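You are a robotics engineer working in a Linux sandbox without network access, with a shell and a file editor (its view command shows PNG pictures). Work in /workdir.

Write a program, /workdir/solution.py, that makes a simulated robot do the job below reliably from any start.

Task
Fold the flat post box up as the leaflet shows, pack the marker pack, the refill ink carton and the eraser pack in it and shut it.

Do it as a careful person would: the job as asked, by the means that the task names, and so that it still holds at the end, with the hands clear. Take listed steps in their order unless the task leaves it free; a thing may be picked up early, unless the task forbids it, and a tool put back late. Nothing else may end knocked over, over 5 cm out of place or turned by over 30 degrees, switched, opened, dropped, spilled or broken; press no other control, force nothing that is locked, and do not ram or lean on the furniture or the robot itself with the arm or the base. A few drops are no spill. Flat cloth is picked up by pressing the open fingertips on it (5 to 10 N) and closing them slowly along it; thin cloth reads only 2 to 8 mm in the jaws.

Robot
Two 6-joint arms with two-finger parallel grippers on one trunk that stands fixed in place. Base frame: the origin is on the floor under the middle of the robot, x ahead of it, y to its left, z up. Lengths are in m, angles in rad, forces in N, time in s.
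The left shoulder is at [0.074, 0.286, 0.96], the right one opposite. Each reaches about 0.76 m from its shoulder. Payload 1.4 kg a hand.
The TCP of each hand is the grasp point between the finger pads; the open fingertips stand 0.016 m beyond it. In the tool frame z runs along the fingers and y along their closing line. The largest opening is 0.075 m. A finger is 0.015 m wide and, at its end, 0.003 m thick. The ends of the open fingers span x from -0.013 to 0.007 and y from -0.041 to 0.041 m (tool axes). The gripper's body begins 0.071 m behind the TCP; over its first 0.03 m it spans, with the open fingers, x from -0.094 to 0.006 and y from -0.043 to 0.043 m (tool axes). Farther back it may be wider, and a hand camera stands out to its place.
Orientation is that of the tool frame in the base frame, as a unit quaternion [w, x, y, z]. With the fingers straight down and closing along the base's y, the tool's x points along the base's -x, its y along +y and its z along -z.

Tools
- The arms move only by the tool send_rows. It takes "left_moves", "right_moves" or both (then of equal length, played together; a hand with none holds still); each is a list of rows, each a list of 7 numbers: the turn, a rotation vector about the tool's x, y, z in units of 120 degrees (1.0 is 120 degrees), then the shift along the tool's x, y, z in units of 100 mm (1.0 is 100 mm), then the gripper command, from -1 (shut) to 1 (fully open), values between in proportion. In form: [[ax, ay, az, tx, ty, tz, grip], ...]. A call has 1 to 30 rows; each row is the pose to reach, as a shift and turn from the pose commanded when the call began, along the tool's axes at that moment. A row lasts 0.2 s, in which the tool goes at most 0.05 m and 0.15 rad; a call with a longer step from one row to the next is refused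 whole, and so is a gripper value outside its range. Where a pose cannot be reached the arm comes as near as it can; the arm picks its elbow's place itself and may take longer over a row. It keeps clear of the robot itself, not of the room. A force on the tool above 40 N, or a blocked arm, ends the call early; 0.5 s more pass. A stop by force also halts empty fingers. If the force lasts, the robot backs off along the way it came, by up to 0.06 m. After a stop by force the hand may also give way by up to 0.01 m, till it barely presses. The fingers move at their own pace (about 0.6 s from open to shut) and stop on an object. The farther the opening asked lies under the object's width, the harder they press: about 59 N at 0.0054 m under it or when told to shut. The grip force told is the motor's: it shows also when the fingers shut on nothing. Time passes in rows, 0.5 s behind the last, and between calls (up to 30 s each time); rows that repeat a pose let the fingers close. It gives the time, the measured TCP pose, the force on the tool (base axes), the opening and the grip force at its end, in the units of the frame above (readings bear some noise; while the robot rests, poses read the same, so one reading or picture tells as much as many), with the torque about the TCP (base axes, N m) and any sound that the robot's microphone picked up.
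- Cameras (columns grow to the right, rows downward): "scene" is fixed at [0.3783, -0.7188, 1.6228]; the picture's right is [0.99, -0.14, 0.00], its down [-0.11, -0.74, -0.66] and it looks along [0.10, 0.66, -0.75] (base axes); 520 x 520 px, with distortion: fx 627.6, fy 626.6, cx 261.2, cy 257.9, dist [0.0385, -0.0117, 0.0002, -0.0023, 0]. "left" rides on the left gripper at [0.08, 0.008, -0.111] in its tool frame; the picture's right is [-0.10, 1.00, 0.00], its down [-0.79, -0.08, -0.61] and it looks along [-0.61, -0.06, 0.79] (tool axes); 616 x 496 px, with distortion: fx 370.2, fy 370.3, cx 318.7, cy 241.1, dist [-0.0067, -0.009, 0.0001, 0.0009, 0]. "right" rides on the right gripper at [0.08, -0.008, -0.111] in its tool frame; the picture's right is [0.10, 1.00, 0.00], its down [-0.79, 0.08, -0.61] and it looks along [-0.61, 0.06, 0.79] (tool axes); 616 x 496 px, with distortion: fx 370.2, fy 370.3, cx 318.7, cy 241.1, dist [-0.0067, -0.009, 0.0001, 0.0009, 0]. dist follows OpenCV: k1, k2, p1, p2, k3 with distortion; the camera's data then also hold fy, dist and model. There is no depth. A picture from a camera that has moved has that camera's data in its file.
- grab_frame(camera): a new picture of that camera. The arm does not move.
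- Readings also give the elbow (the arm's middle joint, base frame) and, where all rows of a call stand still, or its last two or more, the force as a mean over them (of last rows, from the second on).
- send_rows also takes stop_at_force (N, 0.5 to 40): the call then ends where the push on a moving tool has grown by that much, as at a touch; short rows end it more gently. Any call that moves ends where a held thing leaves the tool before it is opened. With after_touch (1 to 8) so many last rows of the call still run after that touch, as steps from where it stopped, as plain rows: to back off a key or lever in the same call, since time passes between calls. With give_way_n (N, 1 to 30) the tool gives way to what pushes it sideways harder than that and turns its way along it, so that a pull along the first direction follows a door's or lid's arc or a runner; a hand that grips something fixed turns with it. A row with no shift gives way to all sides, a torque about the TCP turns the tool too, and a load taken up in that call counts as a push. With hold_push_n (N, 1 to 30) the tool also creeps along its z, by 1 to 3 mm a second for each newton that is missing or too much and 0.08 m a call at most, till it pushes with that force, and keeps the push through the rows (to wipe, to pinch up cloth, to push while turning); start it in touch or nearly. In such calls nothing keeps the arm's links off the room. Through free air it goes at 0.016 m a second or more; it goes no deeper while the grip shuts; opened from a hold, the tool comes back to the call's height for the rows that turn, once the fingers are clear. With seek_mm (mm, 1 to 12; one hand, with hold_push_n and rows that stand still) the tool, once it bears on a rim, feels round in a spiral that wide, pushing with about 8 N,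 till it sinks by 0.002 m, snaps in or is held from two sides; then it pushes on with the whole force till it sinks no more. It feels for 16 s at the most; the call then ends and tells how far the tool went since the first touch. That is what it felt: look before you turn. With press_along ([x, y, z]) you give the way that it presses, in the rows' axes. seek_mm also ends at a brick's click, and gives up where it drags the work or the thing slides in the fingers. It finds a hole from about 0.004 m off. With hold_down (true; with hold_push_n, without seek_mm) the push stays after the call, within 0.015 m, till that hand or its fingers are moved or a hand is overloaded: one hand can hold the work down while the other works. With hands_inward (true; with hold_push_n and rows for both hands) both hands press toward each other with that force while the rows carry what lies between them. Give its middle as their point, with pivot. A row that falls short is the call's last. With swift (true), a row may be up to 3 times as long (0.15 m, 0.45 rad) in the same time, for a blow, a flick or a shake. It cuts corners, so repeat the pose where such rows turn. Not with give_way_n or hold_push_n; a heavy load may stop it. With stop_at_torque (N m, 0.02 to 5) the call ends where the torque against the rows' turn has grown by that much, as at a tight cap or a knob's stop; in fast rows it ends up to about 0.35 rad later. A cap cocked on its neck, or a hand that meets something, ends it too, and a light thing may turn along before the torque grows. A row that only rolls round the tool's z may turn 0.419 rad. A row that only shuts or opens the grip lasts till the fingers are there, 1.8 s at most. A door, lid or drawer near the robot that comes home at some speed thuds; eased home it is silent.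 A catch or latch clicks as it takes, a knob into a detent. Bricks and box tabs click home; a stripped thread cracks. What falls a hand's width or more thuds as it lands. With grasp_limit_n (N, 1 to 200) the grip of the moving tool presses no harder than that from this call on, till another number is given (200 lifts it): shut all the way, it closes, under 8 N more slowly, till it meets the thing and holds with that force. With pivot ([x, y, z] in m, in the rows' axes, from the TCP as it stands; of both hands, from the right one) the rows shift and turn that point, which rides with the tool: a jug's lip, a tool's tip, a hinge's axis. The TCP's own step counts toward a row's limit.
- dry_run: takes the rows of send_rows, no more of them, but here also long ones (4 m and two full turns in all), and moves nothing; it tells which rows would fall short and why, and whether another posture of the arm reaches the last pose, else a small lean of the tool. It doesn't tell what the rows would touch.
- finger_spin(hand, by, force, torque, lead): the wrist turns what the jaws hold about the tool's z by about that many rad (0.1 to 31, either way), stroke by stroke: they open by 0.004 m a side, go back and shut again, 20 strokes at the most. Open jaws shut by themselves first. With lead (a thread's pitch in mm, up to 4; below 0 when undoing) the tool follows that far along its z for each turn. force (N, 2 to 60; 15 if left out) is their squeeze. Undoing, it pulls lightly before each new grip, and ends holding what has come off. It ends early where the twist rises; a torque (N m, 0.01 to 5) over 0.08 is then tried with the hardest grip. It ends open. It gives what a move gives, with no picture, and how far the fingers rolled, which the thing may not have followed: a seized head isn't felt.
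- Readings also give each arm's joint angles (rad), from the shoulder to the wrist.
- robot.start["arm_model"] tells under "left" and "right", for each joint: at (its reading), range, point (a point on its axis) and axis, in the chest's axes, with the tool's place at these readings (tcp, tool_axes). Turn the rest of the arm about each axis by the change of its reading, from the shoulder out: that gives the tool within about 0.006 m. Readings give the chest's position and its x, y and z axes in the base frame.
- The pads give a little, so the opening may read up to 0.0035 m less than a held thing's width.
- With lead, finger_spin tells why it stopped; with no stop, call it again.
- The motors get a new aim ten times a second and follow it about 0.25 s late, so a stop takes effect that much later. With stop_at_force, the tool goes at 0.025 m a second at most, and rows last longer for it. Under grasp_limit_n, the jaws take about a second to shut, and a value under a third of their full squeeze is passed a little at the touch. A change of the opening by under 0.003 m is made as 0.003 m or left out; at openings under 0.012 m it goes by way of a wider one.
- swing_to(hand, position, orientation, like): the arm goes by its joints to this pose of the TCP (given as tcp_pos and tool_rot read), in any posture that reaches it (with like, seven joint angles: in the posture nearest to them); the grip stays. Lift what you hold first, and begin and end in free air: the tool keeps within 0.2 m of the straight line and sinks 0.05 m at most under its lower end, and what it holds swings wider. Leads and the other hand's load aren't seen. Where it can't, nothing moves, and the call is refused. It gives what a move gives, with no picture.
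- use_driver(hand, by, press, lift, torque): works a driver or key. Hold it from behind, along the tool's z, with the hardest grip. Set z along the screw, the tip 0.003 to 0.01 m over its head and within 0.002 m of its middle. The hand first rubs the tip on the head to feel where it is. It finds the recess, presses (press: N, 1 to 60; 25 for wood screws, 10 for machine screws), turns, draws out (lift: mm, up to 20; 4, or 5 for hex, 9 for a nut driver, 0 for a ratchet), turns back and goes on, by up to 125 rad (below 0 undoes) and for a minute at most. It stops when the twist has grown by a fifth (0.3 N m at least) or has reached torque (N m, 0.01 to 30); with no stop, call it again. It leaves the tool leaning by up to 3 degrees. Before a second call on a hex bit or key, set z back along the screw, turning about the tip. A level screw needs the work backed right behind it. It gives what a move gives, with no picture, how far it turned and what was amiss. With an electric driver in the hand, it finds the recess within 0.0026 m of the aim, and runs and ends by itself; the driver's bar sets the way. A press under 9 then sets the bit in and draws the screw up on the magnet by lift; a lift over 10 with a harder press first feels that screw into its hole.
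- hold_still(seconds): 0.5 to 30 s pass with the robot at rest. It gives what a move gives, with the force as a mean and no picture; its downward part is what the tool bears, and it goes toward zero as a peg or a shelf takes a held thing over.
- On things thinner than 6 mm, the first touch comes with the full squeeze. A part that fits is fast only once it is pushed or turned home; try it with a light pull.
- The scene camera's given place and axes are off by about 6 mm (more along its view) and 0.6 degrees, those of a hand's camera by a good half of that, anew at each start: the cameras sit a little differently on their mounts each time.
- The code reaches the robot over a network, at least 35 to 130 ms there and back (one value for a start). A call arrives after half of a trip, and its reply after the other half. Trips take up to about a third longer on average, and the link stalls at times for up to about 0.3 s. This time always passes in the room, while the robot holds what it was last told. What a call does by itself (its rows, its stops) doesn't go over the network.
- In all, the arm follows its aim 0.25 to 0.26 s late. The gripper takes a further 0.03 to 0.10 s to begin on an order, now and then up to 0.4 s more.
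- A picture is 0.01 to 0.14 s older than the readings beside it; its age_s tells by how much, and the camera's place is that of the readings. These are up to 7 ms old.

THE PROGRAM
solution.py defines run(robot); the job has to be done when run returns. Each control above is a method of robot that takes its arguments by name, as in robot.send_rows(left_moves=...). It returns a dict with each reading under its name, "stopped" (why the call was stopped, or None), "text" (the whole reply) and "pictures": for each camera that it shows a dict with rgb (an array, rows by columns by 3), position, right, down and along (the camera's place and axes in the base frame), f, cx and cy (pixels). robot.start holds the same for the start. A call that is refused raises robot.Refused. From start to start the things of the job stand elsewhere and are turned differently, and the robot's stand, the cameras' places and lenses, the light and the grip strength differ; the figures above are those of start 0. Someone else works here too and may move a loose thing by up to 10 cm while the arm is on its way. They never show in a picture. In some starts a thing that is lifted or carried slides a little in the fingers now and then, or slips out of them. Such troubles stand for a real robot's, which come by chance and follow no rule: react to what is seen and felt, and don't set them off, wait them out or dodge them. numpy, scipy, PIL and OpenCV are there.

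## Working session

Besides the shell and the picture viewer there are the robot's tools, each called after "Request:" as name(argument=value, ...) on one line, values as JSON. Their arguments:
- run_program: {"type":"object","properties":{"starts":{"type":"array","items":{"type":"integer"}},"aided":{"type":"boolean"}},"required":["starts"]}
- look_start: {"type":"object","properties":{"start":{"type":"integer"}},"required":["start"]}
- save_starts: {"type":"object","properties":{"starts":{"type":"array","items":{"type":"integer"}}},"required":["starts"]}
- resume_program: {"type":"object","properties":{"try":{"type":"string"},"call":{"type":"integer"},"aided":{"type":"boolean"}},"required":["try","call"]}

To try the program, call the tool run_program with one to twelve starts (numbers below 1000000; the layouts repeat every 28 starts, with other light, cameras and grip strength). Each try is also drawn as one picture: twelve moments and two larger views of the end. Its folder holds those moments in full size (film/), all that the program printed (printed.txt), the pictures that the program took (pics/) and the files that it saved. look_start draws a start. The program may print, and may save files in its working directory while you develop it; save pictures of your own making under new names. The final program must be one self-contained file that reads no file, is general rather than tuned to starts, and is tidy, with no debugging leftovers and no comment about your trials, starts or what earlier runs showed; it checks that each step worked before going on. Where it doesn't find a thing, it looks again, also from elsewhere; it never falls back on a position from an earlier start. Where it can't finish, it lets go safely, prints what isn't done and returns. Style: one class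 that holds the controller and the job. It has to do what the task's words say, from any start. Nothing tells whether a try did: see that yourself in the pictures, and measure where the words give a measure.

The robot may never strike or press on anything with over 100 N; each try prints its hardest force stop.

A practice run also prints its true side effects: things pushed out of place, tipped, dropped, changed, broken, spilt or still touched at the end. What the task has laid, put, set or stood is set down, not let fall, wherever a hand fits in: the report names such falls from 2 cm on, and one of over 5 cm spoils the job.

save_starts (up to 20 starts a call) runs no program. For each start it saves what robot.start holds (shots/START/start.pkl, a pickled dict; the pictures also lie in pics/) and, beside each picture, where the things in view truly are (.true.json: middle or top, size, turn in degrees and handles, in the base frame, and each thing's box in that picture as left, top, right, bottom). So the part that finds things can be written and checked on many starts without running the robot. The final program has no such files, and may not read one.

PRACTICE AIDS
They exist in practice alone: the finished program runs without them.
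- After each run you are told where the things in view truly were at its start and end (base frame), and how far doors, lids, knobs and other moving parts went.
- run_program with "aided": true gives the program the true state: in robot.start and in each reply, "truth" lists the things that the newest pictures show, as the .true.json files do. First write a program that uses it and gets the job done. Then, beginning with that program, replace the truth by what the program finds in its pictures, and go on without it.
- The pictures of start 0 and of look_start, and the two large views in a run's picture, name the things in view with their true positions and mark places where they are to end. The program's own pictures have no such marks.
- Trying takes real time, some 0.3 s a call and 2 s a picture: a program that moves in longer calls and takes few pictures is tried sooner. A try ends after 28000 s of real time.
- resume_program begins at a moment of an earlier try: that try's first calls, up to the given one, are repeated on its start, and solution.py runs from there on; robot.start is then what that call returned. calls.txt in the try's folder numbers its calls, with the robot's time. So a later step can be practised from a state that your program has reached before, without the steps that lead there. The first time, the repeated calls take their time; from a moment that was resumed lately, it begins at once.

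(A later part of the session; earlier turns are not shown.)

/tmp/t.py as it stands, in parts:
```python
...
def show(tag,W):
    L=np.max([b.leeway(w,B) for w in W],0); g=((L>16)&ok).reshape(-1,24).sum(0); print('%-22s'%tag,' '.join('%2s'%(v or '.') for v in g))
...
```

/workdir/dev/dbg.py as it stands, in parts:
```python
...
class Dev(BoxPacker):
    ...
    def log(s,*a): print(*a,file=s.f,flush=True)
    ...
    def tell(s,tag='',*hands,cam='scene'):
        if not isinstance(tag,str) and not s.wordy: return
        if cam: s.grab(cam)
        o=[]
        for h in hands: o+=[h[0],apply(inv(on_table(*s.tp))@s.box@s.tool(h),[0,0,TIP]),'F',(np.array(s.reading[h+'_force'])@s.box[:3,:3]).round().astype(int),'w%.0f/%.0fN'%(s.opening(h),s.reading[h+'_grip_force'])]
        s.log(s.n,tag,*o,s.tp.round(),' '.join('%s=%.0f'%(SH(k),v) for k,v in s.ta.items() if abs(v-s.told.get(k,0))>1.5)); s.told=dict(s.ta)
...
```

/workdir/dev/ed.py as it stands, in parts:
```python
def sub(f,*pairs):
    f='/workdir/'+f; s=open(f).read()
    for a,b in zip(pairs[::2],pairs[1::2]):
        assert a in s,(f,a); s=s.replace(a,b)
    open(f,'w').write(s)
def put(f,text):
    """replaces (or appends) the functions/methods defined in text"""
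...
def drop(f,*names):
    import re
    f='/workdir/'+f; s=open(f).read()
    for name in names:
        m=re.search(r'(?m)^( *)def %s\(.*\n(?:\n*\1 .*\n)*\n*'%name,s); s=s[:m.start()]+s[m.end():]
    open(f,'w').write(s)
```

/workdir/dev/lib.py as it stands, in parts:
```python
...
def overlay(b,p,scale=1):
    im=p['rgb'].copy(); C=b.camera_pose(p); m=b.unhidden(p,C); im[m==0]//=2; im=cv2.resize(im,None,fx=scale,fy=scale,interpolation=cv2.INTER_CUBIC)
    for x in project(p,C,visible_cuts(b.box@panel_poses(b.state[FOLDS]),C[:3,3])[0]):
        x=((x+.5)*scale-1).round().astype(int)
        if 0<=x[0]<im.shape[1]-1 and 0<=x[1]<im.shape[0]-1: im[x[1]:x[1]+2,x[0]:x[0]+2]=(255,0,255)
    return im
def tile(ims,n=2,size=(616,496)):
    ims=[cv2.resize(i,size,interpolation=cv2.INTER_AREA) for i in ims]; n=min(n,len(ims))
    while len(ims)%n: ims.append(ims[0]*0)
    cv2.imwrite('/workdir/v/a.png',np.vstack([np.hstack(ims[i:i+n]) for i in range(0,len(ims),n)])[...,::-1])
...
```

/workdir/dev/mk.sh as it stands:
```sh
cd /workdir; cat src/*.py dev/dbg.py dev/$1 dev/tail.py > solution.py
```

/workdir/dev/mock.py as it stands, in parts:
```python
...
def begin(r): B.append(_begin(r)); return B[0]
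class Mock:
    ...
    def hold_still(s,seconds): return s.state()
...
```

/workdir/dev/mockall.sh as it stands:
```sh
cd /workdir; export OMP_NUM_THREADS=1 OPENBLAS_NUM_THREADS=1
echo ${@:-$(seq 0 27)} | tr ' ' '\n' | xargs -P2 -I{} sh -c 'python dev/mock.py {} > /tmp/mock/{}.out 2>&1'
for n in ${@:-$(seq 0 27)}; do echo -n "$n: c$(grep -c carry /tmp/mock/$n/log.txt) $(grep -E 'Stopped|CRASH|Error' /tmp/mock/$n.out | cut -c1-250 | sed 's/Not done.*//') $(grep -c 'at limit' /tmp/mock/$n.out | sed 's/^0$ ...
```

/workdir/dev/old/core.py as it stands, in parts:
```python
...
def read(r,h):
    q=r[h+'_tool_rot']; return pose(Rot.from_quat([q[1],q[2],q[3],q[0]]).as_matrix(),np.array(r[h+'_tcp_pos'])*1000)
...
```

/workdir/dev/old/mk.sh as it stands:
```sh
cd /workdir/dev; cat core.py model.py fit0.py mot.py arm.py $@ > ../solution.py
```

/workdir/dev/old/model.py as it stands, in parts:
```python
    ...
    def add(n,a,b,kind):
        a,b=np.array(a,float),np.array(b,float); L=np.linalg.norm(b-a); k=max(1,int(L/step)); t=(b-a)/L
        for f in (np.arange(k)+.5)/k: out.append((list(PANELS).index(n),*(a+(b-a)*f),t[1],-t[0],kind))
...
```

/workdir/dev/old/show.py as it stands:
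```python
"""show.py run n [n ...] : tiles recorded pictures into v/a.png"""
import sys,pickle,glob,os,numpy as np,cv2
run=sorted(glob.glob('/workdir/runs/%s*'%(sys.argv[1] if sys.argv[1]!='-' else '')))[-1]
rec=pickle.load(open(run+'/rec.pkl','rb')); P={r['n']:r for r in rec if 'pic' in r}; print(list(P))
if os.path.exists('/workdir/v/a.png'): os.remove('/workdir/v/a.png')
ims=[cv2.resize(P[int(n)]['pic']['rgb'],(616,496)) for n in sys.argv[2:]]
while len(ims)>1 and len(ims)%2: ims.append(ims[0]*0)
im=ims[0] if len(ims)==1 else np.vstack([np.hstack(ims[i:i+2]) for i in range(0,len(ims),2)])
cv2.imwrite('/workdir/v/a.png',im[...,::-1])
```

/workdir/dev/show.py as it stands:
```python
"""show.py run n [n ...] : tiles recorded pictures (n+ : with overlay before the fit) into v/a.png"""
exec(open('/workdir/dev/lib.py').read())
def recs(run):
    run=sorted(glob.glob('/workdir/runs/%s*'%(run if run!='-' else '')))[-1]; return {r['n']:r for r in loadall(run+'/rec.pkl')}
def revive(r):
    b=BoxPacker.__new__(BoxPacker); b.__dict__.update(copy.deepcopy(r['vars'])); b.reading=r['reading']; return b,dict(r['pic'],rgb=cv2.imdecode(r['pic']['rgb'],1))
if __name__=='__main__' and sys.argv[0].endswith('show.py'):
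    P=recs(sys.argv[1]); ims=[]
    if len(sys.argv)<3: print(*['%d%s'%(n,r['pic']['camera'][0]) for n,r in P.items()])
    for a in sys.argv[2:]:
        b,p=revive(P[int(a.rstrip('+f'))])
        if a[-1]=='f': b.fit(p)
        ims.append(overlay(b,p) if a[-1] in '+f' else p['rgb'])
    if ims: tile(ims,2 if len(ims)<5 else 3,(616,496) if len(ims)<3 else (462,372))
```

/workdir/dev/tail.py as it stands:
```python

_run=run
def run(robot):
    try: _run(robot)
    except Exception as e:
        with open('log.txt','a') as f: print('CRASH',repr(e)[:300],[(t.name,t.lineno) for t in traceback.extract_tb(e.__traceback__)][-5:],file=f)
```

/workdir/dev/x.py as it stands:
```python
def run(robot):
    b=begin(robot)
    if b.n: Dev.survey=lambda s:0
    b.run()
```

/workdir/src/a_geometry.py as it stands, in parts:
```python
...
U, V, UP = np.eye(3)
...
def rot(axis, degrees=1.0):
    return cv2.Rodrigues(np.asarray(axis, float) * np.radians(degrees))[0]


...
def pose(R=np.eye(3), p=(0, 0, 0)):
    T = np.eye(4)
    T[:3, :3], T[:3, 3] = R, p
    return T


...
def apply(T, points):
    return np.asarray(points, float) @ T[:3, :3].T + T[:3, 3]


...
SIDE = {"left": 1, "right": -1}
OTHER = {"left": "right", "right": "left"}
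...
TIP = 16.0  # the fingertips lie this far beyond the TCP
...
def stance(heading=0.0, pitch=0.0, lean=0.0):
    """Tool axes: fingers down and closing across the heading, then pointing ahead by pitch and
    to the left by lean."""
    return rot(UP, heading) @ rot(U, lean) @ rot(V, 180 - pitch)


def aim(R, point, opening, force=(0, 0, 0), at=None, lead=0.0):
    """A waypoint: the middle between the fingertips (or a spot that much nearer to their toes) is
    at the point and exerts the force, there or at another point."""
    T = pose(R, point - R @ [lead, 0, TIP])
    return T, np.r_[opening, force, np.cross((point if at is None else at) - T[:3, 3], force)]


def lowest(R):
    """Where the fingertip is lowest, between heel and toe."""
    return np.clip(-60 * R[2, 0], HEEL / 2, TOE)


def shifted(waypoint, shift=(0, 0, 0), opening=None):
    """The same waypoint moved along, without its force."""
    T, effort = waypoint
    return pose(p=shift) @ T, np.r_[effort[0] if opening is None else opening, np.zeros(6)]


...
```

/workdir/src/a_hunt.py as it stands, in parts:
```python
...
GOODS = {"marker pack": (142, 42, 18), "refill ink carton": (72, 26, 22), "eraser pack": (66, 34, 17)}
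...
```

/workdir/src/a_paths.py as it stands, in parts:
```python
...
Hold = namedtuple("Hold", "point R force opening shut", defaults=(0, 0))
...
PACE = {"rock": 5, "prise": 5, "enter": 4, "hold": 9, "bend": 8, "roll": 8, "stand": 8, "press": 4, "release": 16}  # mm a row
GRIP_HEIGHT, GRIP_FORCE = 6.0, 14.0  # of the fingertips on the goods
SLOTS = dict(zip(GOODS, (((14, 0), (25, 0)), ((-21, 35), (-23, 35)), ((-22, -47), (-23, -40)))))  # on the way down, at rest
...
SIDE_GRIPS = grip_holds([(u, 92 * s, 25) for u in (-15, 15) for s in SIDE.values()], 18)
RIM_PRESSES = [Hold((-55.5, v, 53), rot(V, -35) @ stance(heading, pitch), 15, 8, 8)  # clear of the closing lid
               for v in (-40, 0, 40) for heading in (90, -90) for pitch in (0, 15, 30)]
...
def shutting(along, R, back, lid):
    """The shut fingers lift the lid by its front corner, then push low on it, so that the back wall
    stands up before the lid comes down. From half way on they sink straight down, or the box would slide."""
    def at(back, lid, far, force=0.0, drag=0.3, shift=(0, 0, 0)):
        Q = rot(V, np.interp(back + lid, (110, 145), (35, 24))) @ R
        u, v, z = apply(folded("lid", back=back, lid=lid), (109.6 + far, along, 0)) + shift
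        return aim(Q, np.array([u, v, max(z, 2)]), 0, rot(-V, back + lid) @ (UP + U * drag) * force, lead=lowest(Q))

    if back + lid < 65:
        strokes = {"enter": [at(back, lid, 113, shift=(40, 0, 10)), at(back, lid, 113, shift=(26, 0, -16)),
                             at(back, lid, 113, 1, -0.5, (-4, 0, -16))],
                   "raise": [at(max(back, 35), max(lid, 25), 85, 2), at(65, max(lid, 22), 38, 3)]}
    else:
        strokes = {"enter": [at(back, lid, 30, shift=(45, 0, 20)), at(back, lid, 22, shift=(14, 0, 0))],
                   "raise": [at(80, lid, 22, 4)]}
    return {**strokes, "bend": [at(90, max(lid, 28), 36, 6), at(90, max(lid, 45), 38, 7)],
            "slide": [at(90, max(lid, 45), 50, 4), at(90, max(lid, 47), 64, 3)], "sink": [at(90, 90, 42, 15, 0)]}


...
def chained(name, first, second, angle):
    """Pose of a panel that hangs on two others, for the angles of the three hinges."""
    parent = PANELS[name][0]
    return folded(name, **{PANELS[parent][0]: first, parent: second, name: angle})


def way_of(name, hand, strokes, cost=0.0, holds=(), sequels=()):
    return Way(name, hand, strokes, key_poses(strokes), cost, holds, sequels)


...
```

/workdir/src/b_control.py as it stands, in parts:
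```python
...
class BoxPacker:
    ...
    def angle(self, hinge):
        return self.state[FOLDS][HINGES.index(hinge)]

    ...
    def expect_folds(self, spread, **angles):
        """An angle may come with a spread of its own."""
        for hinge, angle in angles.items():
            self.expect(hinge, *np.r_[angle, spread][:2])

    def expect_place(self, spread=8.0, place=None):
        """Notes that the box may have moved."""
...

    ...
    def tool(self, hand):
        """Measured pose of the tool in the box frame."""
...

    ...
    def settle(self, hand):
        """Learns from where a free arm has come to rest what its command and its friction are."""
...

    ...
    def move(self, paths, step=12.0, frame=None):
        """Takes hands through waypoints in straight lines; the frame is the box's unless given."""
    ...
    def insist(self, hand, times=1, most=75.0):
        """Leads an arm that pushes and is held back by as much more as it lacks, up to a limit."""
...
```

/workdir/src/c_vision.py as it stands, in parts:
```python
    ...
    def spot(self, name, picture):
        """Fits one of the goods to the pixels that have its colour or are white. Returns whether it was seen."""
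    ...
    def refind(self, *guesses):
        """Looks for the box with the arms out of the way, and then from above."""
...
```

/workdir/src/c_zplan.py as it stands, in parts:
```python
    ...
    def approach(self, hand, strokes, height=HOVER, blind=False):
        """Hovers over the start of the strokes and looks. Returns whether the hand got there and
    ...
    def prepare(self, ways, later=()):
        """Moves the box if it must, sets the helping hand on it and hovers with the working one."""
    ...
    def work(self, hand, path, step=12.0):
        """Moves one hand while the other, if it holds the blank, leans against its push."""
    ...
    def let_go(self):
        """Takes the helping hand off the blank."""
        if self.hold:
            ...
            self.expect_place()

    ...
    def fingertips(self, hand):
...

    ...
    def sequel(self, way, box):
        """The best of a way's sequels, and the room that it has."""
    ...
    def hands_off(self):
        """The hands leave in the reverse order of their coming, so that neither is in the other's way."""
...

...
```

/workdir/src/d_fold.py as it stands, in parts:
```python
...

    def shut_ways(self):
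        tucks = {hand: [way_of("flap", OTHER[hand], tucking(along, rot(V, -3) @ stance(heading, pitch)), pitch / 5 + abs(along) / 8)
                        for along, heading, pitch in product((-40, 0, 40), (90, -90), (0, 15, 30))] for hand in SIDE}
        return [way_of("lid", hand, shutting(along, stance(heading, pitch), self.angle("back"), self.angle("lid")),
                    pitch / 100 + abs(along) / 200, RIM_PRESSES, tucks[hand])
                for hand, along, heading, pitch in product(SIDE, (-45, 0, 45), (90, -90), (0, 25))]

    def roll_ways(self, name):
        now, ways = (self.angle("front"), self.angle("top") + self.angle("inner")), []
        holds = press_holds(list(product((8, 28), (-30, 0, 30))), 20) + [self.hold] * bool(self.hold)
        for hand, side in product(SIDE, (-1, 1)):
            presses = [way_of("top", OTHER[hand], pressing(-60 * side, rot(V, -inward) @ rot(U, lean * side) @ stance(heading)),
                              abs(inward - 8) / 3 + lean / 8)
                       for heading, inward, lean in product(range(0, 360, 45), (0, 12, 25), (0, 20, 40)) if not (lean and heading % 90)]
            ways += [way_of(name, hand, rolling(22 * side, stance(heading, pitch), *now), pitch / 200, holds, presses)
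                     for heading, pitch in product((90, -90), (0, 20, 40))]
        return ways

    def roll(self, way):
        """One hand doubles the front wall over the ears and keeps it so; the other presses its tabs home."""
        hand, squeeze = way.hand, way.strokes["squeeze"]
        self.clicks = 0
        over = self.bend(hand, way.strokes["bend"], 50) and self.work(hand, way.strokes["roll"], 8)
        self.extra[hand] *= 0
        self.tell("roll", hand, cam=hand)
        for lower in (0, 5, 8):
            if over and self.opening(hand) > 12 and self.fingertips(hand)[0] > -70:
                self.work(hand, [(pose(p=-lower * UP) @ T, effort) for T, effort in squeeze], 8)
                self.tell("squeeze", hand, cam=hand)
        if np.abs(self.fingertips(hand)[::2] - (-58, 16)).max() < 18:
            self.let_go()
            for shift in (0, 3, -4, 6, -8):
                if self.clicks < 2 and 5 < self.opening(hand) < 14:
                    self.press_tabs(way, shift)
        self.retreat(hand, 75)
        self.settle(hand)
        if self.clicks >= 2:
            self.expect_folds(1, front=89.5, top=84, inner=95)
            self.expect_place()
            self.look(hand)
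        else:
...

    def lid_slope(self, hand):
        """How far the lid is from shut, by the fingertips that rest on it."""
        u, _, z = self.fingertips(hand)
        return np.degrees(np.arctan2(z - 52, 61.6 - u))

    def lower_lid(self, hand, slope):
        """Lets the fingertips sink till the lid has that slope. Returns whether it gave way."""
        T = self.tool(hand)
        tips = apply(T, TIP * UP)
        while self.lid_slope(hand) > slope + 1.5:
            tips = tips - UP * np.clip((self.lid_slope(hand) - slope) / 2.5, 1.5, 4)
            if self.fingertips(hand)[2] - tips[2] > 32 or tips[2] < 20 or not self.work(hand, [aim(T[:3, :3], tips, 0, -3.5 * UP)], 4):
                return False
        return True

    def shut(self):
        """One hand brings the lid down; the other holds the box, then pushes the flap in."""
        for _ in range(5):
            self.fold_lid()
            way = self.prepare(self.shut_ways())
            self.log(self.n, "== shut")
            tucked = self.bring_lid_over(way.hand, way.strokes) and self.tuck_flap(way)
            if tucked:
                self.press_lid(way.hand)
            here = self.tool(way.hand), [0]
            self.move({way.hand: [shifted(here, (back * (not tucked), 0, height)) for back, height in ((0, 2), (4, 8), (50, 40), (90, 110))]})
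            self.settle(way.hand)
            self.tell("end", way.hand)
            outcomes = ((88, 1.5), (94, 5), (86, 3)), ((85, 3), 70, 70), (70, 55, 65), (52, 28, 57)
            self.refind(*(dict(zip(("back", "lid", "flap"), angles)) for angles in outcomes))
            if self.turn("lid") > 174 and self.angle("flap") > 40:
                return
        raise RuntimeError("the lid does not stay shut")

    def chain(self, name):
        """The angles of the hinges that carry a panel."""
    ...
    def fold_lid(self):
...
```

View /workdir/v/leaf.png

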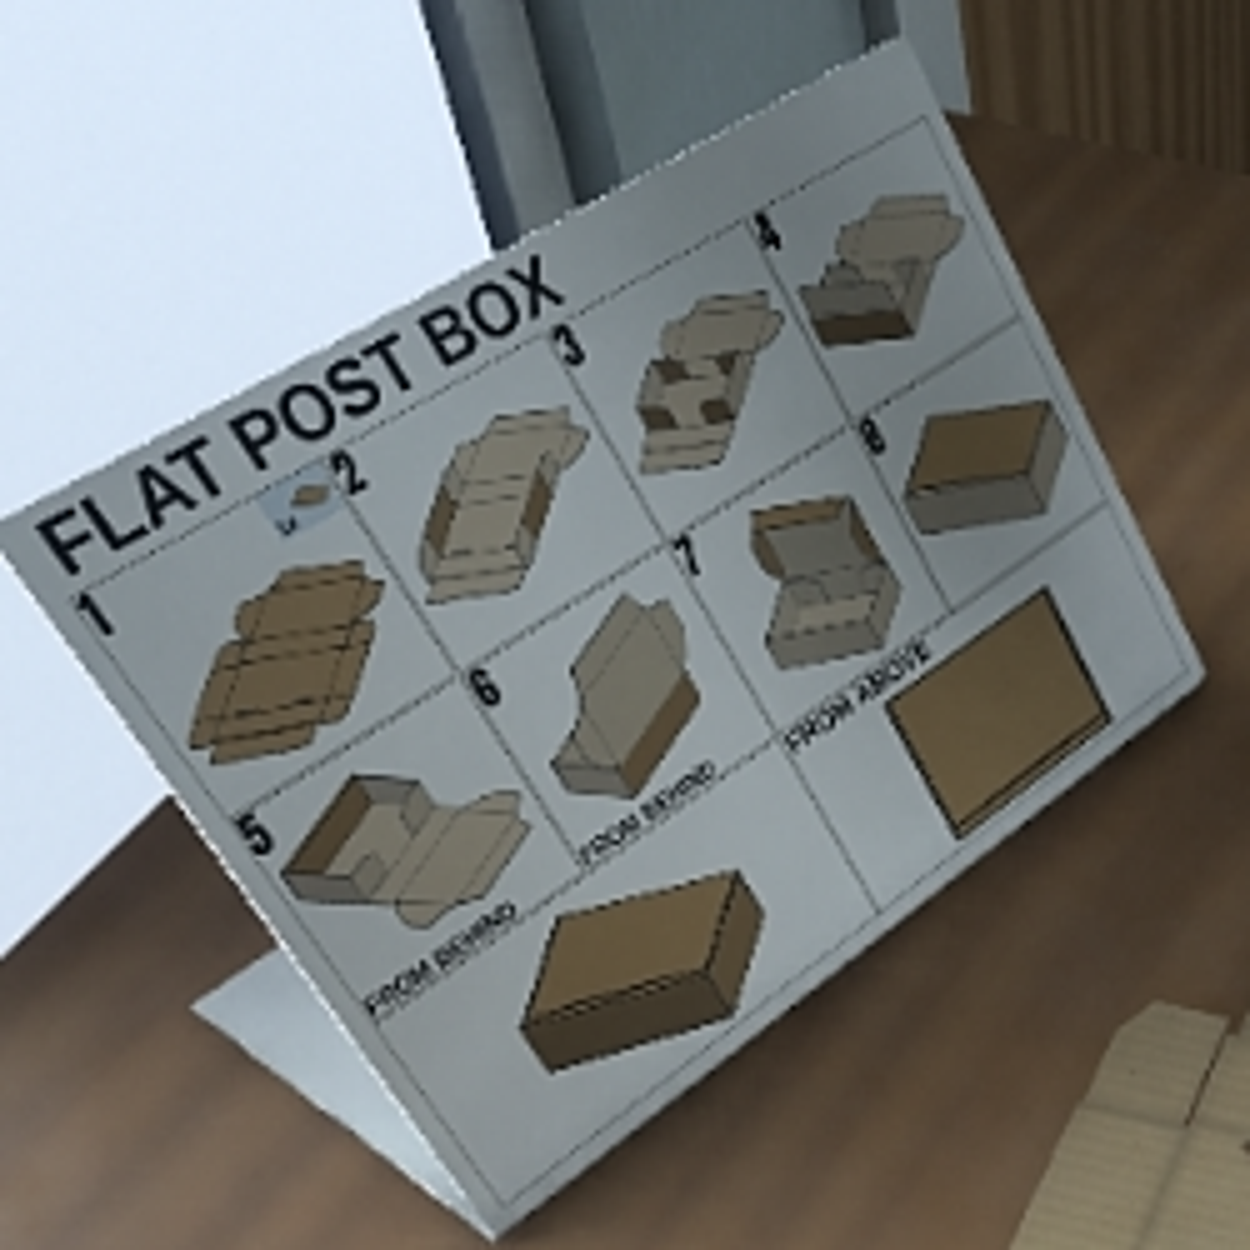

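```bash
cd /workdir; cat > /tmp/s.py <<'E'
exec(open('/workdir/dev/show.py').read())
ims=[]
for run,ns in (('080_start4',(668,689)),('080_start7',(711,761,788)),('080_start8',(965,))):
    P=recs(run)
    for n in ns:
        b,p=revive(P[n]); ims.append(overlay(b,p))
tile(ims,3,(440,354))
E
python3 /tmp/s.py; for r in 1 4 7 8; do grep -E "^[0-9]+ (half|free|low|tuck|in) " runs/080_start$r/log.txt | head -5 | sed -E 's/ +/ /g; s/\.[0-9]?//g; s/ w[0-9]+\/[0-9]+N//g; s/\[ /[/g' | cut -c1-120; done
```

```text
601 half l [32 2 78] F [5 4 4] r [-52 4 52] F [-3 -1 16] [412 25 102] lbe=90 back=90 rbe=90 lid=52
623 free l [13 4 62] F [0 -1 6] r [-90 2 105] F [0 2 -2] [412 25 102] back=86 flap=11 lid=84
652 half l [41 5 73] F [0 0 -1] r [-53 3 52] F [-3 2 16] [412 23 103] lbe=89 back=86 flap=16
655 free l [21 7 87] F [4 1 0] r [-88 2 108] F [1 8 -3] [412 22 103] back=84 lid=62
661 low l [23 9 69] F [0 0 3] r [-96 39 69] F [0 -1 2] [412 23 102] back=85 lid=75
647 half l [25 3 77] F [1 1 4] r [-64 -1 52 ] F [-3 -2 17] [439 -5 114] lbe=90 back=90 lid=51 rbe=90
665 free l [10 7 71] F [-1 -2 6] r [-99 9 108] F [1 0 -2] [439 -5 114] lid=68 flap=43
669 low l [9 7 70] F [-1 -1 6] r [-111 40 70] F [-1 0 2] [439 -5 114] 
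673 tuck l [5 7 67] F [1 0 6] r [-68 34 64] F [-2 -5 -1] [436 1 110] lid=75 flap=75
675 in l [3 7 55] F [4 3 11] r [-53 30 65] F [0 -2 0] [436 1 110] lid=85 flap=31
693 half l [35 -54 79] F [4 3 3] r [-50 29 50] F [-5 4 16] [406 153 119] back=90 rbe=90 lid=46
708 free l [21 -50 75] F [1 0 6] r [-89 42 105] F [1 -7 -1] [405 154 119] lid=60 flap=45
713 low l [20 -51 74] F [-1 -4 2] r [-105 -17 69] F [-1 -1 2] [405 154 119] lbe=90 lid=63
717 tuck l [22 -50 75] F [3 -2 5] r [-57 -14 55] F [-4 3 -3] [398 157 114] lid=60 flap=87
719 in l [23 -49 66] F [3 1 13] r [-53 -19 57] F [-1 -6 -1] [397 159 113] lid=70 flap=89
731 half l [28 7 77] F [3 3 3] r [-57 42 52] F [-2 0 17] [413 122 106] back=90 rs=89 lbe=90 rbe=90 lid=52
754 free l [6 10 62] F [0 -1 7] r [-95 38 107] F [1 -8 -3] [413 123 105] back=87 lid=84 rw=93 flap=-3
783 half l [38 3 73] F [0 0 -1] r [-57 48 51] F [-3 1 17] [412 122 106] back=85 lid=59 flap=3
786 free l [16 6 90] F [2 0 -3] r [-90 41 107] F [1 1 -3] [412 122 106] 
792 low l [17 9 73] F [1 -1 3] r [-100 36 69] F [-1 1 2] [412 122 106] lid=72
```

View /workdir/v/a.png

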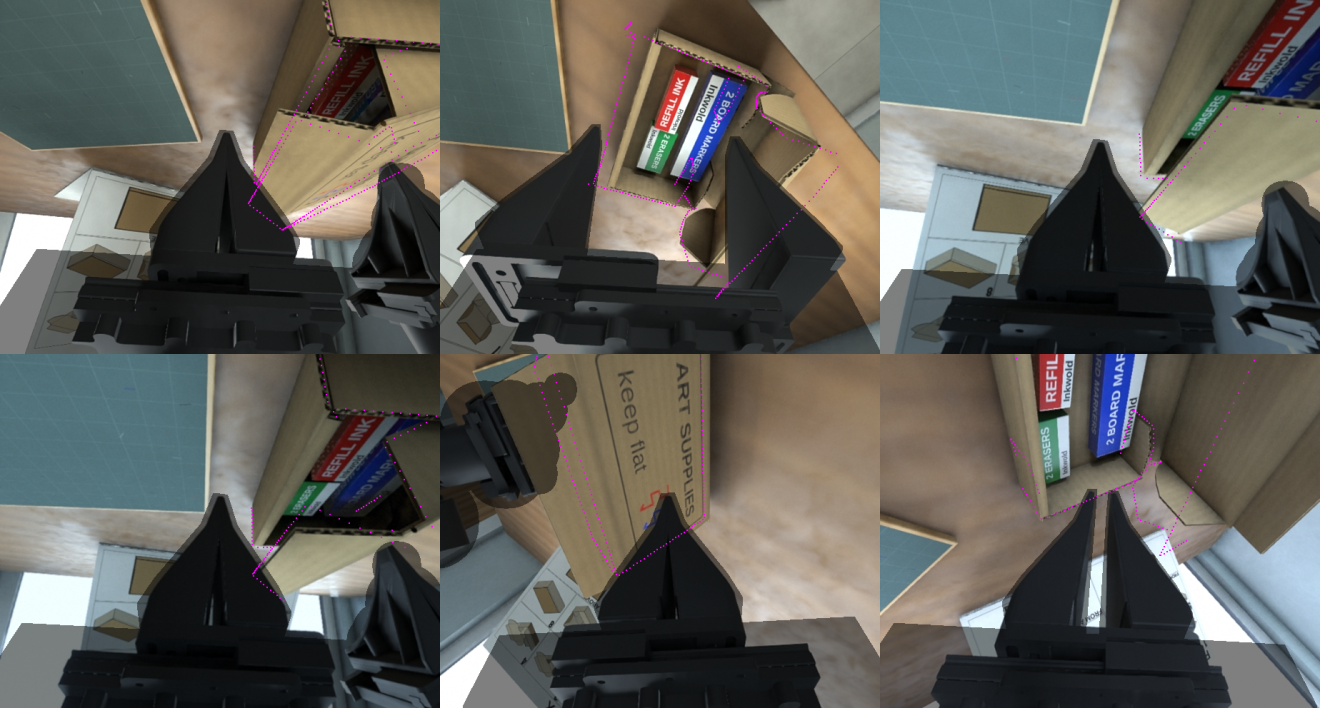

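```bash
cd /workdir && python3 - <<'E'
exec(open('dev/ed.py').read())
sub('src/a_paths.py','rot(V, -35) @ stance(heading, pitch), 15','rot(V, -42) @ stance(heading, pitch), 15',
'''    stands up before the lid comes down. From half way on they sink straight down, or the box would slide."""''',
'''    stands up before the lid comes down. Later they stand behind the back wall as a fence."""''',
'''at(90, max(lid, 47), 64, 3)], "sink": [at(90, 90, 42, 15, 0)]}''',
'''at(87, max(lid, 50), 62, 3, -0.3)],
            "fence": [aim(rot(V, 12) @ R, np.array([u, along, z]), 0, force, lead=lowest(R))
                      for u, z, force in ((45, 105, 0 * UP), (88, 68, 0 * UP), (73, 3, 0 * UP), (73, 0, -20 * UP - 4 * U))]}''')
put('src/a_paths.py','''
def flap_spot(back, lid, flap):
    """The place on the flap's outside by which it is tucked in."""
    return apply(chained("flap", back, lid, flap), (248, 0, 0))


def tucking(along, R):
    """The shut fingertips stick to the flap's face. They turn it in till it lies against their back,
    and take it down behind the front wall. Then they press the lid home."""
    def at(point, inward=0.0, down=0.0, shift=(0, 0)):
        return aim(R, np.add(point, (shift[0] - 2.5, along, shift[1])), 0, (inward, 0, -down), lead=lowest(R))

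    return {"touch": [at(flap_spot(*AJAR), shift=(-4, 16)), at(flap_spot(*AJAR), 0.5, 1.5, (1, -4))],
            "catch": [at(flap_spot(85, 61, 76), 1, 3)],
            "bend": [at(flap_spot(90, lid, flap), inward, down, (9, 0)) for lid, flap, inward, down in
                     ((58, 92, 6, 5), (60, 112, 11, 7), (68, 112, 12, 6), (77, 104, 11, 6))],
            "release": [at((-50, 0, 54), 0, 2), at((-62, 0, 58)), at((-66, 0, 100)), at((-28, 0, 105))],
            "press": [at((-28, 0, 75), 0, 2), at((-28, 0, 50), 0, 6), at((-28, 0, 50), 0, 9)]}
''')
sub('src/a_paths.py','GRIP_HEIGHT, GRIP_FORCE =','AJAR = 85, 55, 57  # back wall, lid and flap when the tucking begins\nGRIP_HEIGHT, GRIP_FORCE =')
drop('src/d_fold.py','lower_lid','press_lid','lid_slope')
put('src/d_fold.py','''
    def shut_ways(self):
        ways = []
        for hand, along in product(SIDE, (-40, 0, 40)):
            tucks = [way_of("flap", OTHER[hand], tucking(along + aside, rot(V, -13) @ stance(heading, pitch)), pitch / 5 + abs(aside) / 2)
                     for aside, heading, pitch in product((-15, 0, 15), (90, -90), (0, 15, 30))]
            ways += [way_of("lid", hand, shutting(along, stance(heading, pitch), self.angle("back"), self.angle("lid")),
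                            pitch / 100 + abs(along) / 100, RIM_PRESSES, tucks) for heading, pitch in product((90, -90), (0, 25))]
        return ways

    def shut(self):
        """One hand brings the lid over; the other holds the box, then tucks the flap in."""
        for _ in range(6):
            self.fold_lid()
            way = self.prepare(self.shut_ways())
            self.log(self.n, "== shut")
            if not (self.bring_lid_over(way.hand, way.strokes) and self.tuck_flap(way)):
                self.move({way.hand: [shifted((self.tool(way.hand), [0]), shift) for shift in ((4, 0, 8), (50, 0, 40), (90, 0, 110))]})
            self.refind(*(dict(zip(("back", "lid", "flap"), angles)) for angles in ((70, 55, 65), (52, 35, 57))))
            if not any(self.spot(name, self.picture) for name in GOODS):
                return
        raise RuntimeError("the lid does not stay shut")

    def bring_lid_over(self, hand, strokes):
        self.work(hand, strokes["enter"] + strokes["raise"], 8)
        for point in strokes["bend"]:
            self.work(hand, [point], 8)
            self.insist(hand, 2, 30)
        self.reading = self.robot.hold_still(seconds=6)
        self.tell("half", hand, self.helper)
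        self.extra[hand] *= 0
        return self.work(hand, strokes["slide"], 6)

    def tuck_flap(self, way):
        """The hands change parts: the one that held the box takes the lid over by its flap."""
        fence, hand = way.hand, self.helper
        self.tell("slid", fence, hand)
        self.let_go()
        self.tell("free", fence, hand)
        u, _, z = self.fingertips(fence)
        self.expect_place(3)
        self.expect_folds(3, back=85, lid=95 - np.degrees(np.arctan2(z - 53, 66 - u)), flap=(self.angle("flap"), 6))
        strokes = self.sequel(way, self.box)[0].strokes
        if not self.approach(hand, strokes, 25, blind=True):
            return False
        self.move({hand: strokes["touch"]}, 6, self.box @ pose(p=flap_spot(*self.chain("flap")) - flap_spot(*AJAR)))
        self.tell("touch", hand)
        self.move({hand: strokes["catch"]}, 4)
        self.tell("catch", hand)
        self.move({fence: way.strokes["fence"]}, 9)
        T = way.strokes["fence"][-1][0]
        self.helper, self.hold = fence, Hold(tuple(apply(T, TIP * UP)), T[:3, :3], 20)
        self.tell("fence", fence, hand)
        for point in strokes["bend"]:
            self.work(hand, [point], 5)
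            self.insist(hand, 2, 30)
            self.tell("tuck", hand)
        self.extra[hand] *= 0
        self.work(hand, strokes["release"], 8)
        self.tell("off", hand)
        self.work(hand, strokes["press"], 5)
        self.insist(hand, 2, 20)
        self.tell("home", hand)
        self.reading = self.robot.hold_still(seconds=20)
        self.work(hand, [shifted(strokes["press"][-1], height * UP) for height in (2, 8, 90)])
        self.settle(hand)
        self.tell("end", hand)
        return True
''')
E
cat > dev/z.py <<'E'
def run(robot):
    b=begin(robot); b.quiet=False
    way=b.prepare(b.shut_ways()); b.log(b.n,'==')
    b.bring_lid_over(way.hand, way.strokes) and b.tuck_flap(way)
    b.hands_off(); b.tell('gone')
E
sh dev/mk.sh z.py; python3 dev/mock.py 080_start1 593; sh dev/mk.sh x.py; sh dev/mockall.sh 7 21 1 4; grep -h -B1 "way lid" /tmp/mock/{7,21,1,4}/log.txt | sed 's/  */ /g' | grep -v '^--' | awk '!s[$0]++' | grep -v REFIND; sh dev/mk.sh z.py
```

```text
resumed 080_start1 593
way lid left [-0.6 -0.  -0.8]
595 ==
 mock ok 617 calls 43.8 s
7: c12 Stopped: the lid does not stay shut.  | 21: c8 Stopped: the lid does not stay shut.  | 1: c8 Stopped: the lid does not stay shut.  | 4: c9 Stopped: the lid does not stay shut.  5| carry to [413. 188. 104.] left 16 1 
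way lid left [-0.6 -0. -0.8] [-55.5 0. ] [ 0.6 -0.3 -0.7]
way lid left [-0.5 -0. -0.9] [-55.5 0. ] [ 0.6 -0.3 -0.7]
carry to [452. 201. 116.] left 16 0 
way lid left [-0.6 -0. -0.8] [-55.5 40. ] [ 0.6 -0.5 -0.6]
way lid left [-0.5 -0. -0.9] [-55.5 40. ] [ 0.6 -0.5 -0.6]
carry to [427. 24. 109.] right 16 0 
way lid left [-0.6 -0. -0.8] [-55.5 40. ] [ 0.7 -0. -0.7]
way lid left [-0.5 -0. -0.9] [-55.5 40. ] [ 0.7 -0. -0.7]
carry to [489. 19. 119.] right 16 0 
way lid left [-0.6 -0. -0.8] [-55.5 0. ] [ 0.6 -0.5 -0.6]
way lid left [-0.5 -0. -0.9] [-55.5 0. ] [ 0.6 -0.5 -0.6]
call 344 left at limit [0.58, 0.92, 0.7, 1.53, 1.57, 0.0]
call 373 left at limit [0.58, 0.92, 0.7, 1.53, 1.57, 0.0]
call 402 left at limit [0.58, 0.92, 0.7, 1.53, 1.57, 0.0]
call 431 left at limit [0.58, 0.92, 0.7, 1.53, 1.57, 0.0]
```

```bash
cd /workdir && ls && wc -l src/*.py && cat dev/z.py && cat dev/mk.sh && cat dev/lg.sh
```

```text
bak
dev
pics
runs
shots
solution.py
src
start0
v
  342 src/a_geometry.py
   59 src/a_hunt.py
  293 src/a_paths.py
  269 src/b_control.py
  325 src/c_vision.py
  232 src/c_zplan.py
  224 src/d_fold.py
   97 src/e_pack.py
 1841 total
def run(robot):
    b=begin(robot); b.quiet=False
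    way=b.prepare(b.shut_ways()); b.log(b.n,'==')
    b.bring_lid_over(way.hand, way.strokes) and b.tuck_flap(way)
    b.hands_off(); b.tell('gone')
cd /workdir; cat src/*.py dev/dbg.py dev/$1 dev/tail.py > solution.py
# lg.sh RUN : log of a run
cd /workdir; cat $(ls -d runs/$1* | tail -1)/log.txt | sed -E 's/np.float64//g; s/ +/ /g; s/\[ /[/g; s/\. / /g; s/\.\]/]/g'
```

```bash
cd /workdir && cat src/d_fold.py
```

```text
    # ------------------------------------------------------------ folding

    def flat_ways(self, name):
        """Ways to raise a side, the front or the back. An edge that lies on the table is prised up first."""
        ways, last = [], LAST.get(name, name)
        for along in {"front": (-20, 20), "back": (-40, 0, 40)}.get(name, (-30, 0, 30)):
            hinge, axis, out, length = hinge_line(name, along)
            flat = apply(self.panel(last), hinge + out * length)[2] < (11 if name in LAST else 18)
            depths = {"front": (50, 70, 90), "back": (45, 65)}.get(name, (125, 150))
            holds = press_holds([hinge + axis * a - out * depth for a in (-20, 0, 20) for depth in depths], 22)
            holds += SIDE_GRIPS * (name in LAST)
            for heading, pitch in product(np.degrees(np.arctan2(axis[1], axis[0])) + [0, 180], (8, 24, 40)):
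                R, strokes = stance(heading, pitch), prising(name, along, stance(heading)) if flat else {}
                if name not in LAST:
                    strokes.update(list(bending(name, along, R, 50 if flat else self.angle(name)).items())[int(flat):])
                elif not flat:
                    strokes = (lifting if name == "back" else erecting)(along, R, *self.chain(last))
                elif pitch != 24:
                    continue
                ways += [way_of(name, hand, strokes, abs(pitch - 20) / 100 + abs(along) / 200, holds) for hand in SIDE]
        return ways

    def ear_ways(self, name):
        which, end, _ = name.split()
        holds = press_holds(list(product((85, 150, 205) if end == "front" else (-85, -145), (-60, 0, 60))), 10)
        return [way_of(name, hand, swinging(which, end, stance(heading, pitch)), pitch / 50, holds)
                for hand in SIDE for heading in (0, 180) for pitch in (0, 15)]

    def fold_ear(self, way):
        self.fold(way, [PANELS[way.name][0], way.name], (85, 85), (85, 35), (85, -15))

    def shut_ways(self):
        ways = []
        for hand, along in product(SIDE, (-40, 0, 40)):
            tucks = [way_of("flap", OTHER[hand], tucking(along + aside, rot(V, -13) @ stance(heading, pitch)), pitch / 5 + abs(aside) / 2)
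                     for aside, heading, pitch in product((-15, 0, 15), (90, -90), (0, 15, 30))]
            ways += [way_of("lid", hand, shutting(along, stance(heading, pitch), self.angle("back"), self.angle("lid")),
                            pitch / 100 + abs(along) / 100, RIM_PRESSES, tucks) for heading, pitch in product((90, -90), (0, 25))]
        return ways

    def roll_ways(self, name):
        now, ways = (self.angle("front"), self.angle("top") + self.angle("inner")), []
        holds = press_holds(list(product((8, 28), (-30, 0, 30))), 20) + [self.hold] * bool(self.hold)
        for hand, side in product(SIDE, (-1, 1)):
            presses = [way_of("top", OTHER[hand], pressing(-60 * side, rot(V, -inward) @ rot(U, lean * side) @ stance(heading)),
                              abs(inward - 8) / 3 + lean / 8)
                       for heading, inward, lean in product(range(0, 360, 45), (0, 12, 25), (0, 20, 40)) if not (lean and heading % 90)]
            ways += [way_of(name, hand, rolling(22 * side, stance(heading, pitch), *now), pitch / 200, holds, presses)
                     for heading, pitch in product((90, -90), (0, 20, 40))]
        return ways

    def roll(self, way):
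        """One hand doubles the front wall over the ears and keeps it so; the other presses its tabs home."""
        hand, squeeze = way.hand, way.strokes["squeeze"]
        self.clicks = 0
        over = self.bend(hand, way.strokes["bend"], 50) and self.work(hand, way.strokes["roll"], 8)
        self.extra[hand] *= 0
        self.tell("roll", hand, cam=hand)
        for lower in (0, 5, 8):
            if over and self.opening(hand) > 12 and self.fingertips(hand)[0] > -70:
                self.work(hand, [(pose(p=-lower * UP) @ T, effort) for T, effort in squeeze], 8)
                self.tell("squeeze", hand, cam=hand)
        if np.abs(self.fingertips(hand)[::2] - (-58, 16)).max() < 18:
            self.let_go()
            for shift in (0, 3, -4, 6, -8):
                if self.clicks < 2 and 5 < self.opening(hand) < 14:
                    self.press_tabs(way, shift)
        self.retreat(hand, 75)
        self.settle(hand)
        if self.clicks >= 2:
            self.expect_folds(1, front=89.5, top=84, inner=95)
            self.expect_place()
            self.look(hand)
        else:
            outcomes = (52, 40, 55), (52, 10, 15), (89, 80, 98)
            self.refind(*(dict(zip(("front", "top", "inner"), angles)) for angles in outcomes))

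    def turn(self, name):
        """By how much a panel is turned with all the hinges that carry it."""
        return self.state[FOLDS] @ CARRIED[NAMES.index(name)]

    def shut(self):
        """One hand brings the lid over; the other holds the box, then tucks the flap in."""
        for _ in range(6):
            self.fold_lid()
            way = self.prepare(self.shut_ways())
            self.log(self.n, "== shut")
            if not (self.bring_lid_over(way.hand, way.strokes) and self.tuck_flap(way)):
                self.move({way.hand: [shifted((self.tool(way.hand), [0]), shift) for shift in ((4, 0, 8), (50, 0, 40), (90, 0, 110))]})
            self.refind(*(dict(zip(("back", "lid", "flap"), angles)) for angles in ((70, 55, 65), (52, 35, 57))))
            if not any(self.spot(name, self.picture) for name in GOODS):
                return
        raise RuntimeError("the lid does not stay shut")

    def chain(self, name):
        """The angles of the hinges that carry a panel."""
        return self.state[FOLDS][CARRIED[NAMES.index(name)]]

    def wing_ways(self, name):
        return [way_of(name, hand, pulling(name, 5, stance(flip, pitch), *self.chain(name)), pitch / 100, BASE_PRESSES + FRONT_GRIPS)
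                for hand, flip, pitch in product(SIDE, (0, 180), (5, 22, 38))]

    def fold_wing(self, way):
        self.fold(way, ["back", "lid", way.name], (8, 12, 88), (8, 12, 25))

    def repeat(self, names, ways_for, act, done):
        """Works on these things till each is done. Each further try prefers another way and is judged
        more leniently, and after three tries the box is moved."""
        tried, last = {name: [] for name in names}, None
        while todo := [name for name in names if not done(name, 2 * max(len(tried[name]) - 1, 0))]:
            if max(len(tried[name]) for name in todo) >= 9:
                raise RuntimeError("failed with the " + " and the ".join(todo))
            options = [[way._replace(cost=way.cost + tried[name].count(i) / 2) for i, way in enumerate(ways_for(name))]
                       for name in todo]
            if last in todo and len(tried[last]) % 3 == 0:
                self.hands_off()
                self.relocate(options[todo.index(last)], (), away=True)
            way = self.prepare(sum(options, []), options if len(todo) > 1 else ())
            last = way.name
            tried[last] += [i for ways in options for i, option in enumerate(ways) if option is way]
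            self.log(self.n, "==", way.name)
            act(way)
        self.guesses = ()

    def beyond(self, least, hinge=None):
        return lambda name, slack: self.angle(hinge or name) > least - slack

    def fold_walls(self):
        self.repeat([which + " side" for which in SIDE], self.flat_ways, self.fold_side, self.beyond(80))
        self.repeat([name for name in NAMES if "ear" in name], self.ear_ways, self.fold_ear, self.beyond(76))
        self.repeat(["front"], self.flat_ways, self.fold_end, self.beyond(35))
        self.repeat(["inner"], self.roll_ways, self.roll, lambda *_: self.clicks >= 2)

    def fold_lid(self):
        self.repeat(["back"], self.flat_ways, self.fold_end, self.beyond(42, "flap"))
        self.repeat([which + " wing" for which in SIDE], self.wing_ways, self.fold_wing, self.beyond(84))

    def bring_lid_over(self, hand, strokes):
        self.work(hand, strokes["enter"] + strokes["raise"], 8)
        for point in strokes["bend"]:
            self.work(hand, [point], 8)
            self.insist(hand, 2, 30)
        self.reading = self.robot.hold_still(seconds=6)
        self.tell("half", hand, self.helper)
        self.extra[hand] *= 0
        return self.work(hand, strokes["slide"], 6)

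    def tuck_flap(self, way):
        """The hands change parts: the one that held the box takes the lid over by its flap."""
        fence, hand = way.hand, self.helper
        self.tell("slid", fence, hand)
        self.let_go()
        self.tell("free", fence, hand)
        u, _, z = self.fingertips(fence)
        self.expect_place(3)
        self.expect_folds(3, back=85, lid=95 - np.degrees(np.arctan2(z - 53, 66 - u)), flap=(self.angle("flap"), 6))
        strokes = self.sequel(way, self.box)[0].strokes
        if not self.approach(hand, strokes, 25, blind=True):
            return False
        self.move({hand: strokes["touch"]}, 6, self.box @ pose(p=flap_spot(*self.chain("flap")) - flap_spot(*AJAR)))
        self.tell("touch", hand)
        self.move({hand: strokes["catch"]}, 4)
        self.tell("catch", hand)
        self.move({fence: way.strokes["fence"]}, 9)
        T = way.strokes["fence"][-1][0]
        self.helper, self.hold = fence, Hold(tuple(apply(T, TIP * UP)), T[:3, :3], 20)
        self.tell("fence", fence, hand)
        for point in strokes["bend"]:
            self.work(hand, [point], 5)
            self.insist(hand, 2, 30)
            self.tell("tuck", hand)
        self.extra[hand] *= 0
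        self.work(hand, strokes["release"], 8)
        self.tell("off", hand)
        self.work(hand, strokes["press"], 5)
        self.insist(hand, 2, 20)
        self.tell("home", hand)
        self.reading = self.robot.hold_still(seconds=20)
        self.work(hand, [shifted(strokes["press"][-1], height * UP) for height in (2, 8, 90)])
        self.settle(hand)
        self.tell("end", hand)
        return True

    def fold(self, way, hinges, *outcomes):
        """Does a step and looks which outcome it had, if any; the first one is the wanted one."""
        through = self.perform(way.hand, way.strokes)
        self.inspect(way.hand, hinges[-1], *(dict(zip(hinges, angles)) for angles in (*outcomes, ())[::1 if through else -1]))
        if not through:
            self.hands_off()

    def fold_side(self, way):
        ears = [name for name in HINGES if PANELS[name][0] == way.name]
        self.fold(way, [*ears, way.name], (-15, -15, 80), (0, 0, 35))

    def fold_end(self, way):
        hinges = [hinge for hinge in HINGES if carries(hinge, LAST[way.name])]
        if "prise" in way.strokes:
            way.strokes["release"] = [shifted(way.strokes["prise"][-1], height * UP) for height in (0, 50)]
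            self.fold(way, hinges, (10, 10, 5), (35, 25, 5))
        else:
            self.fold(way, hinges, (45, 15, 8) if way.name == "front" else (8, 10, 50), self.chain(hinges[-1]) + 10)

    def press_tabs(self, way, shift):
        """The inner half of the wall can sink into its slots whenever the jaws that hold it ease off."""
        hand, presser = way.hand, OTHER[way.hand]
        # The jaws have the wall in their middle, and so tell where it is.
        self.expect_place(4, self.state[PLACE] + self.box[:3, 0] * (self.fingertips(hand)[0] + 58))
        self.expect_folds(4, front=89, top=72, inner=108, **{f"{which} {part}": 89 for which in SIDE for part in ("side", "front ear")})
        strokes = self.sequel(way, self.box)[0].strokes
        if not self.approach(presser, strokes, 35, blind=True):
            return
        frame = self.box @ pose(p=shift * U)
        self.move({presser: strokes["land"]}, 6, frame)
        self.tell("land", presser, cam=hand)
        for waypoint in strokes["press"]:
            if self.clicks < 2 and self.fingertips(presser)[2] > 36 and self.move({presser: [waypoint]}, 6, frame):
                self.set_jaws(hand, 13)
                self.tell("seat", presser, hand, cam=hand)
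                if self.clicks < 2:
                    self.set_jaws(hand, 0)
        self.move({presser: [shifted((self.tool(presser), self.effort[presser]), height * UP) for height in (3, 55)]})
        self.settle(presser)
```

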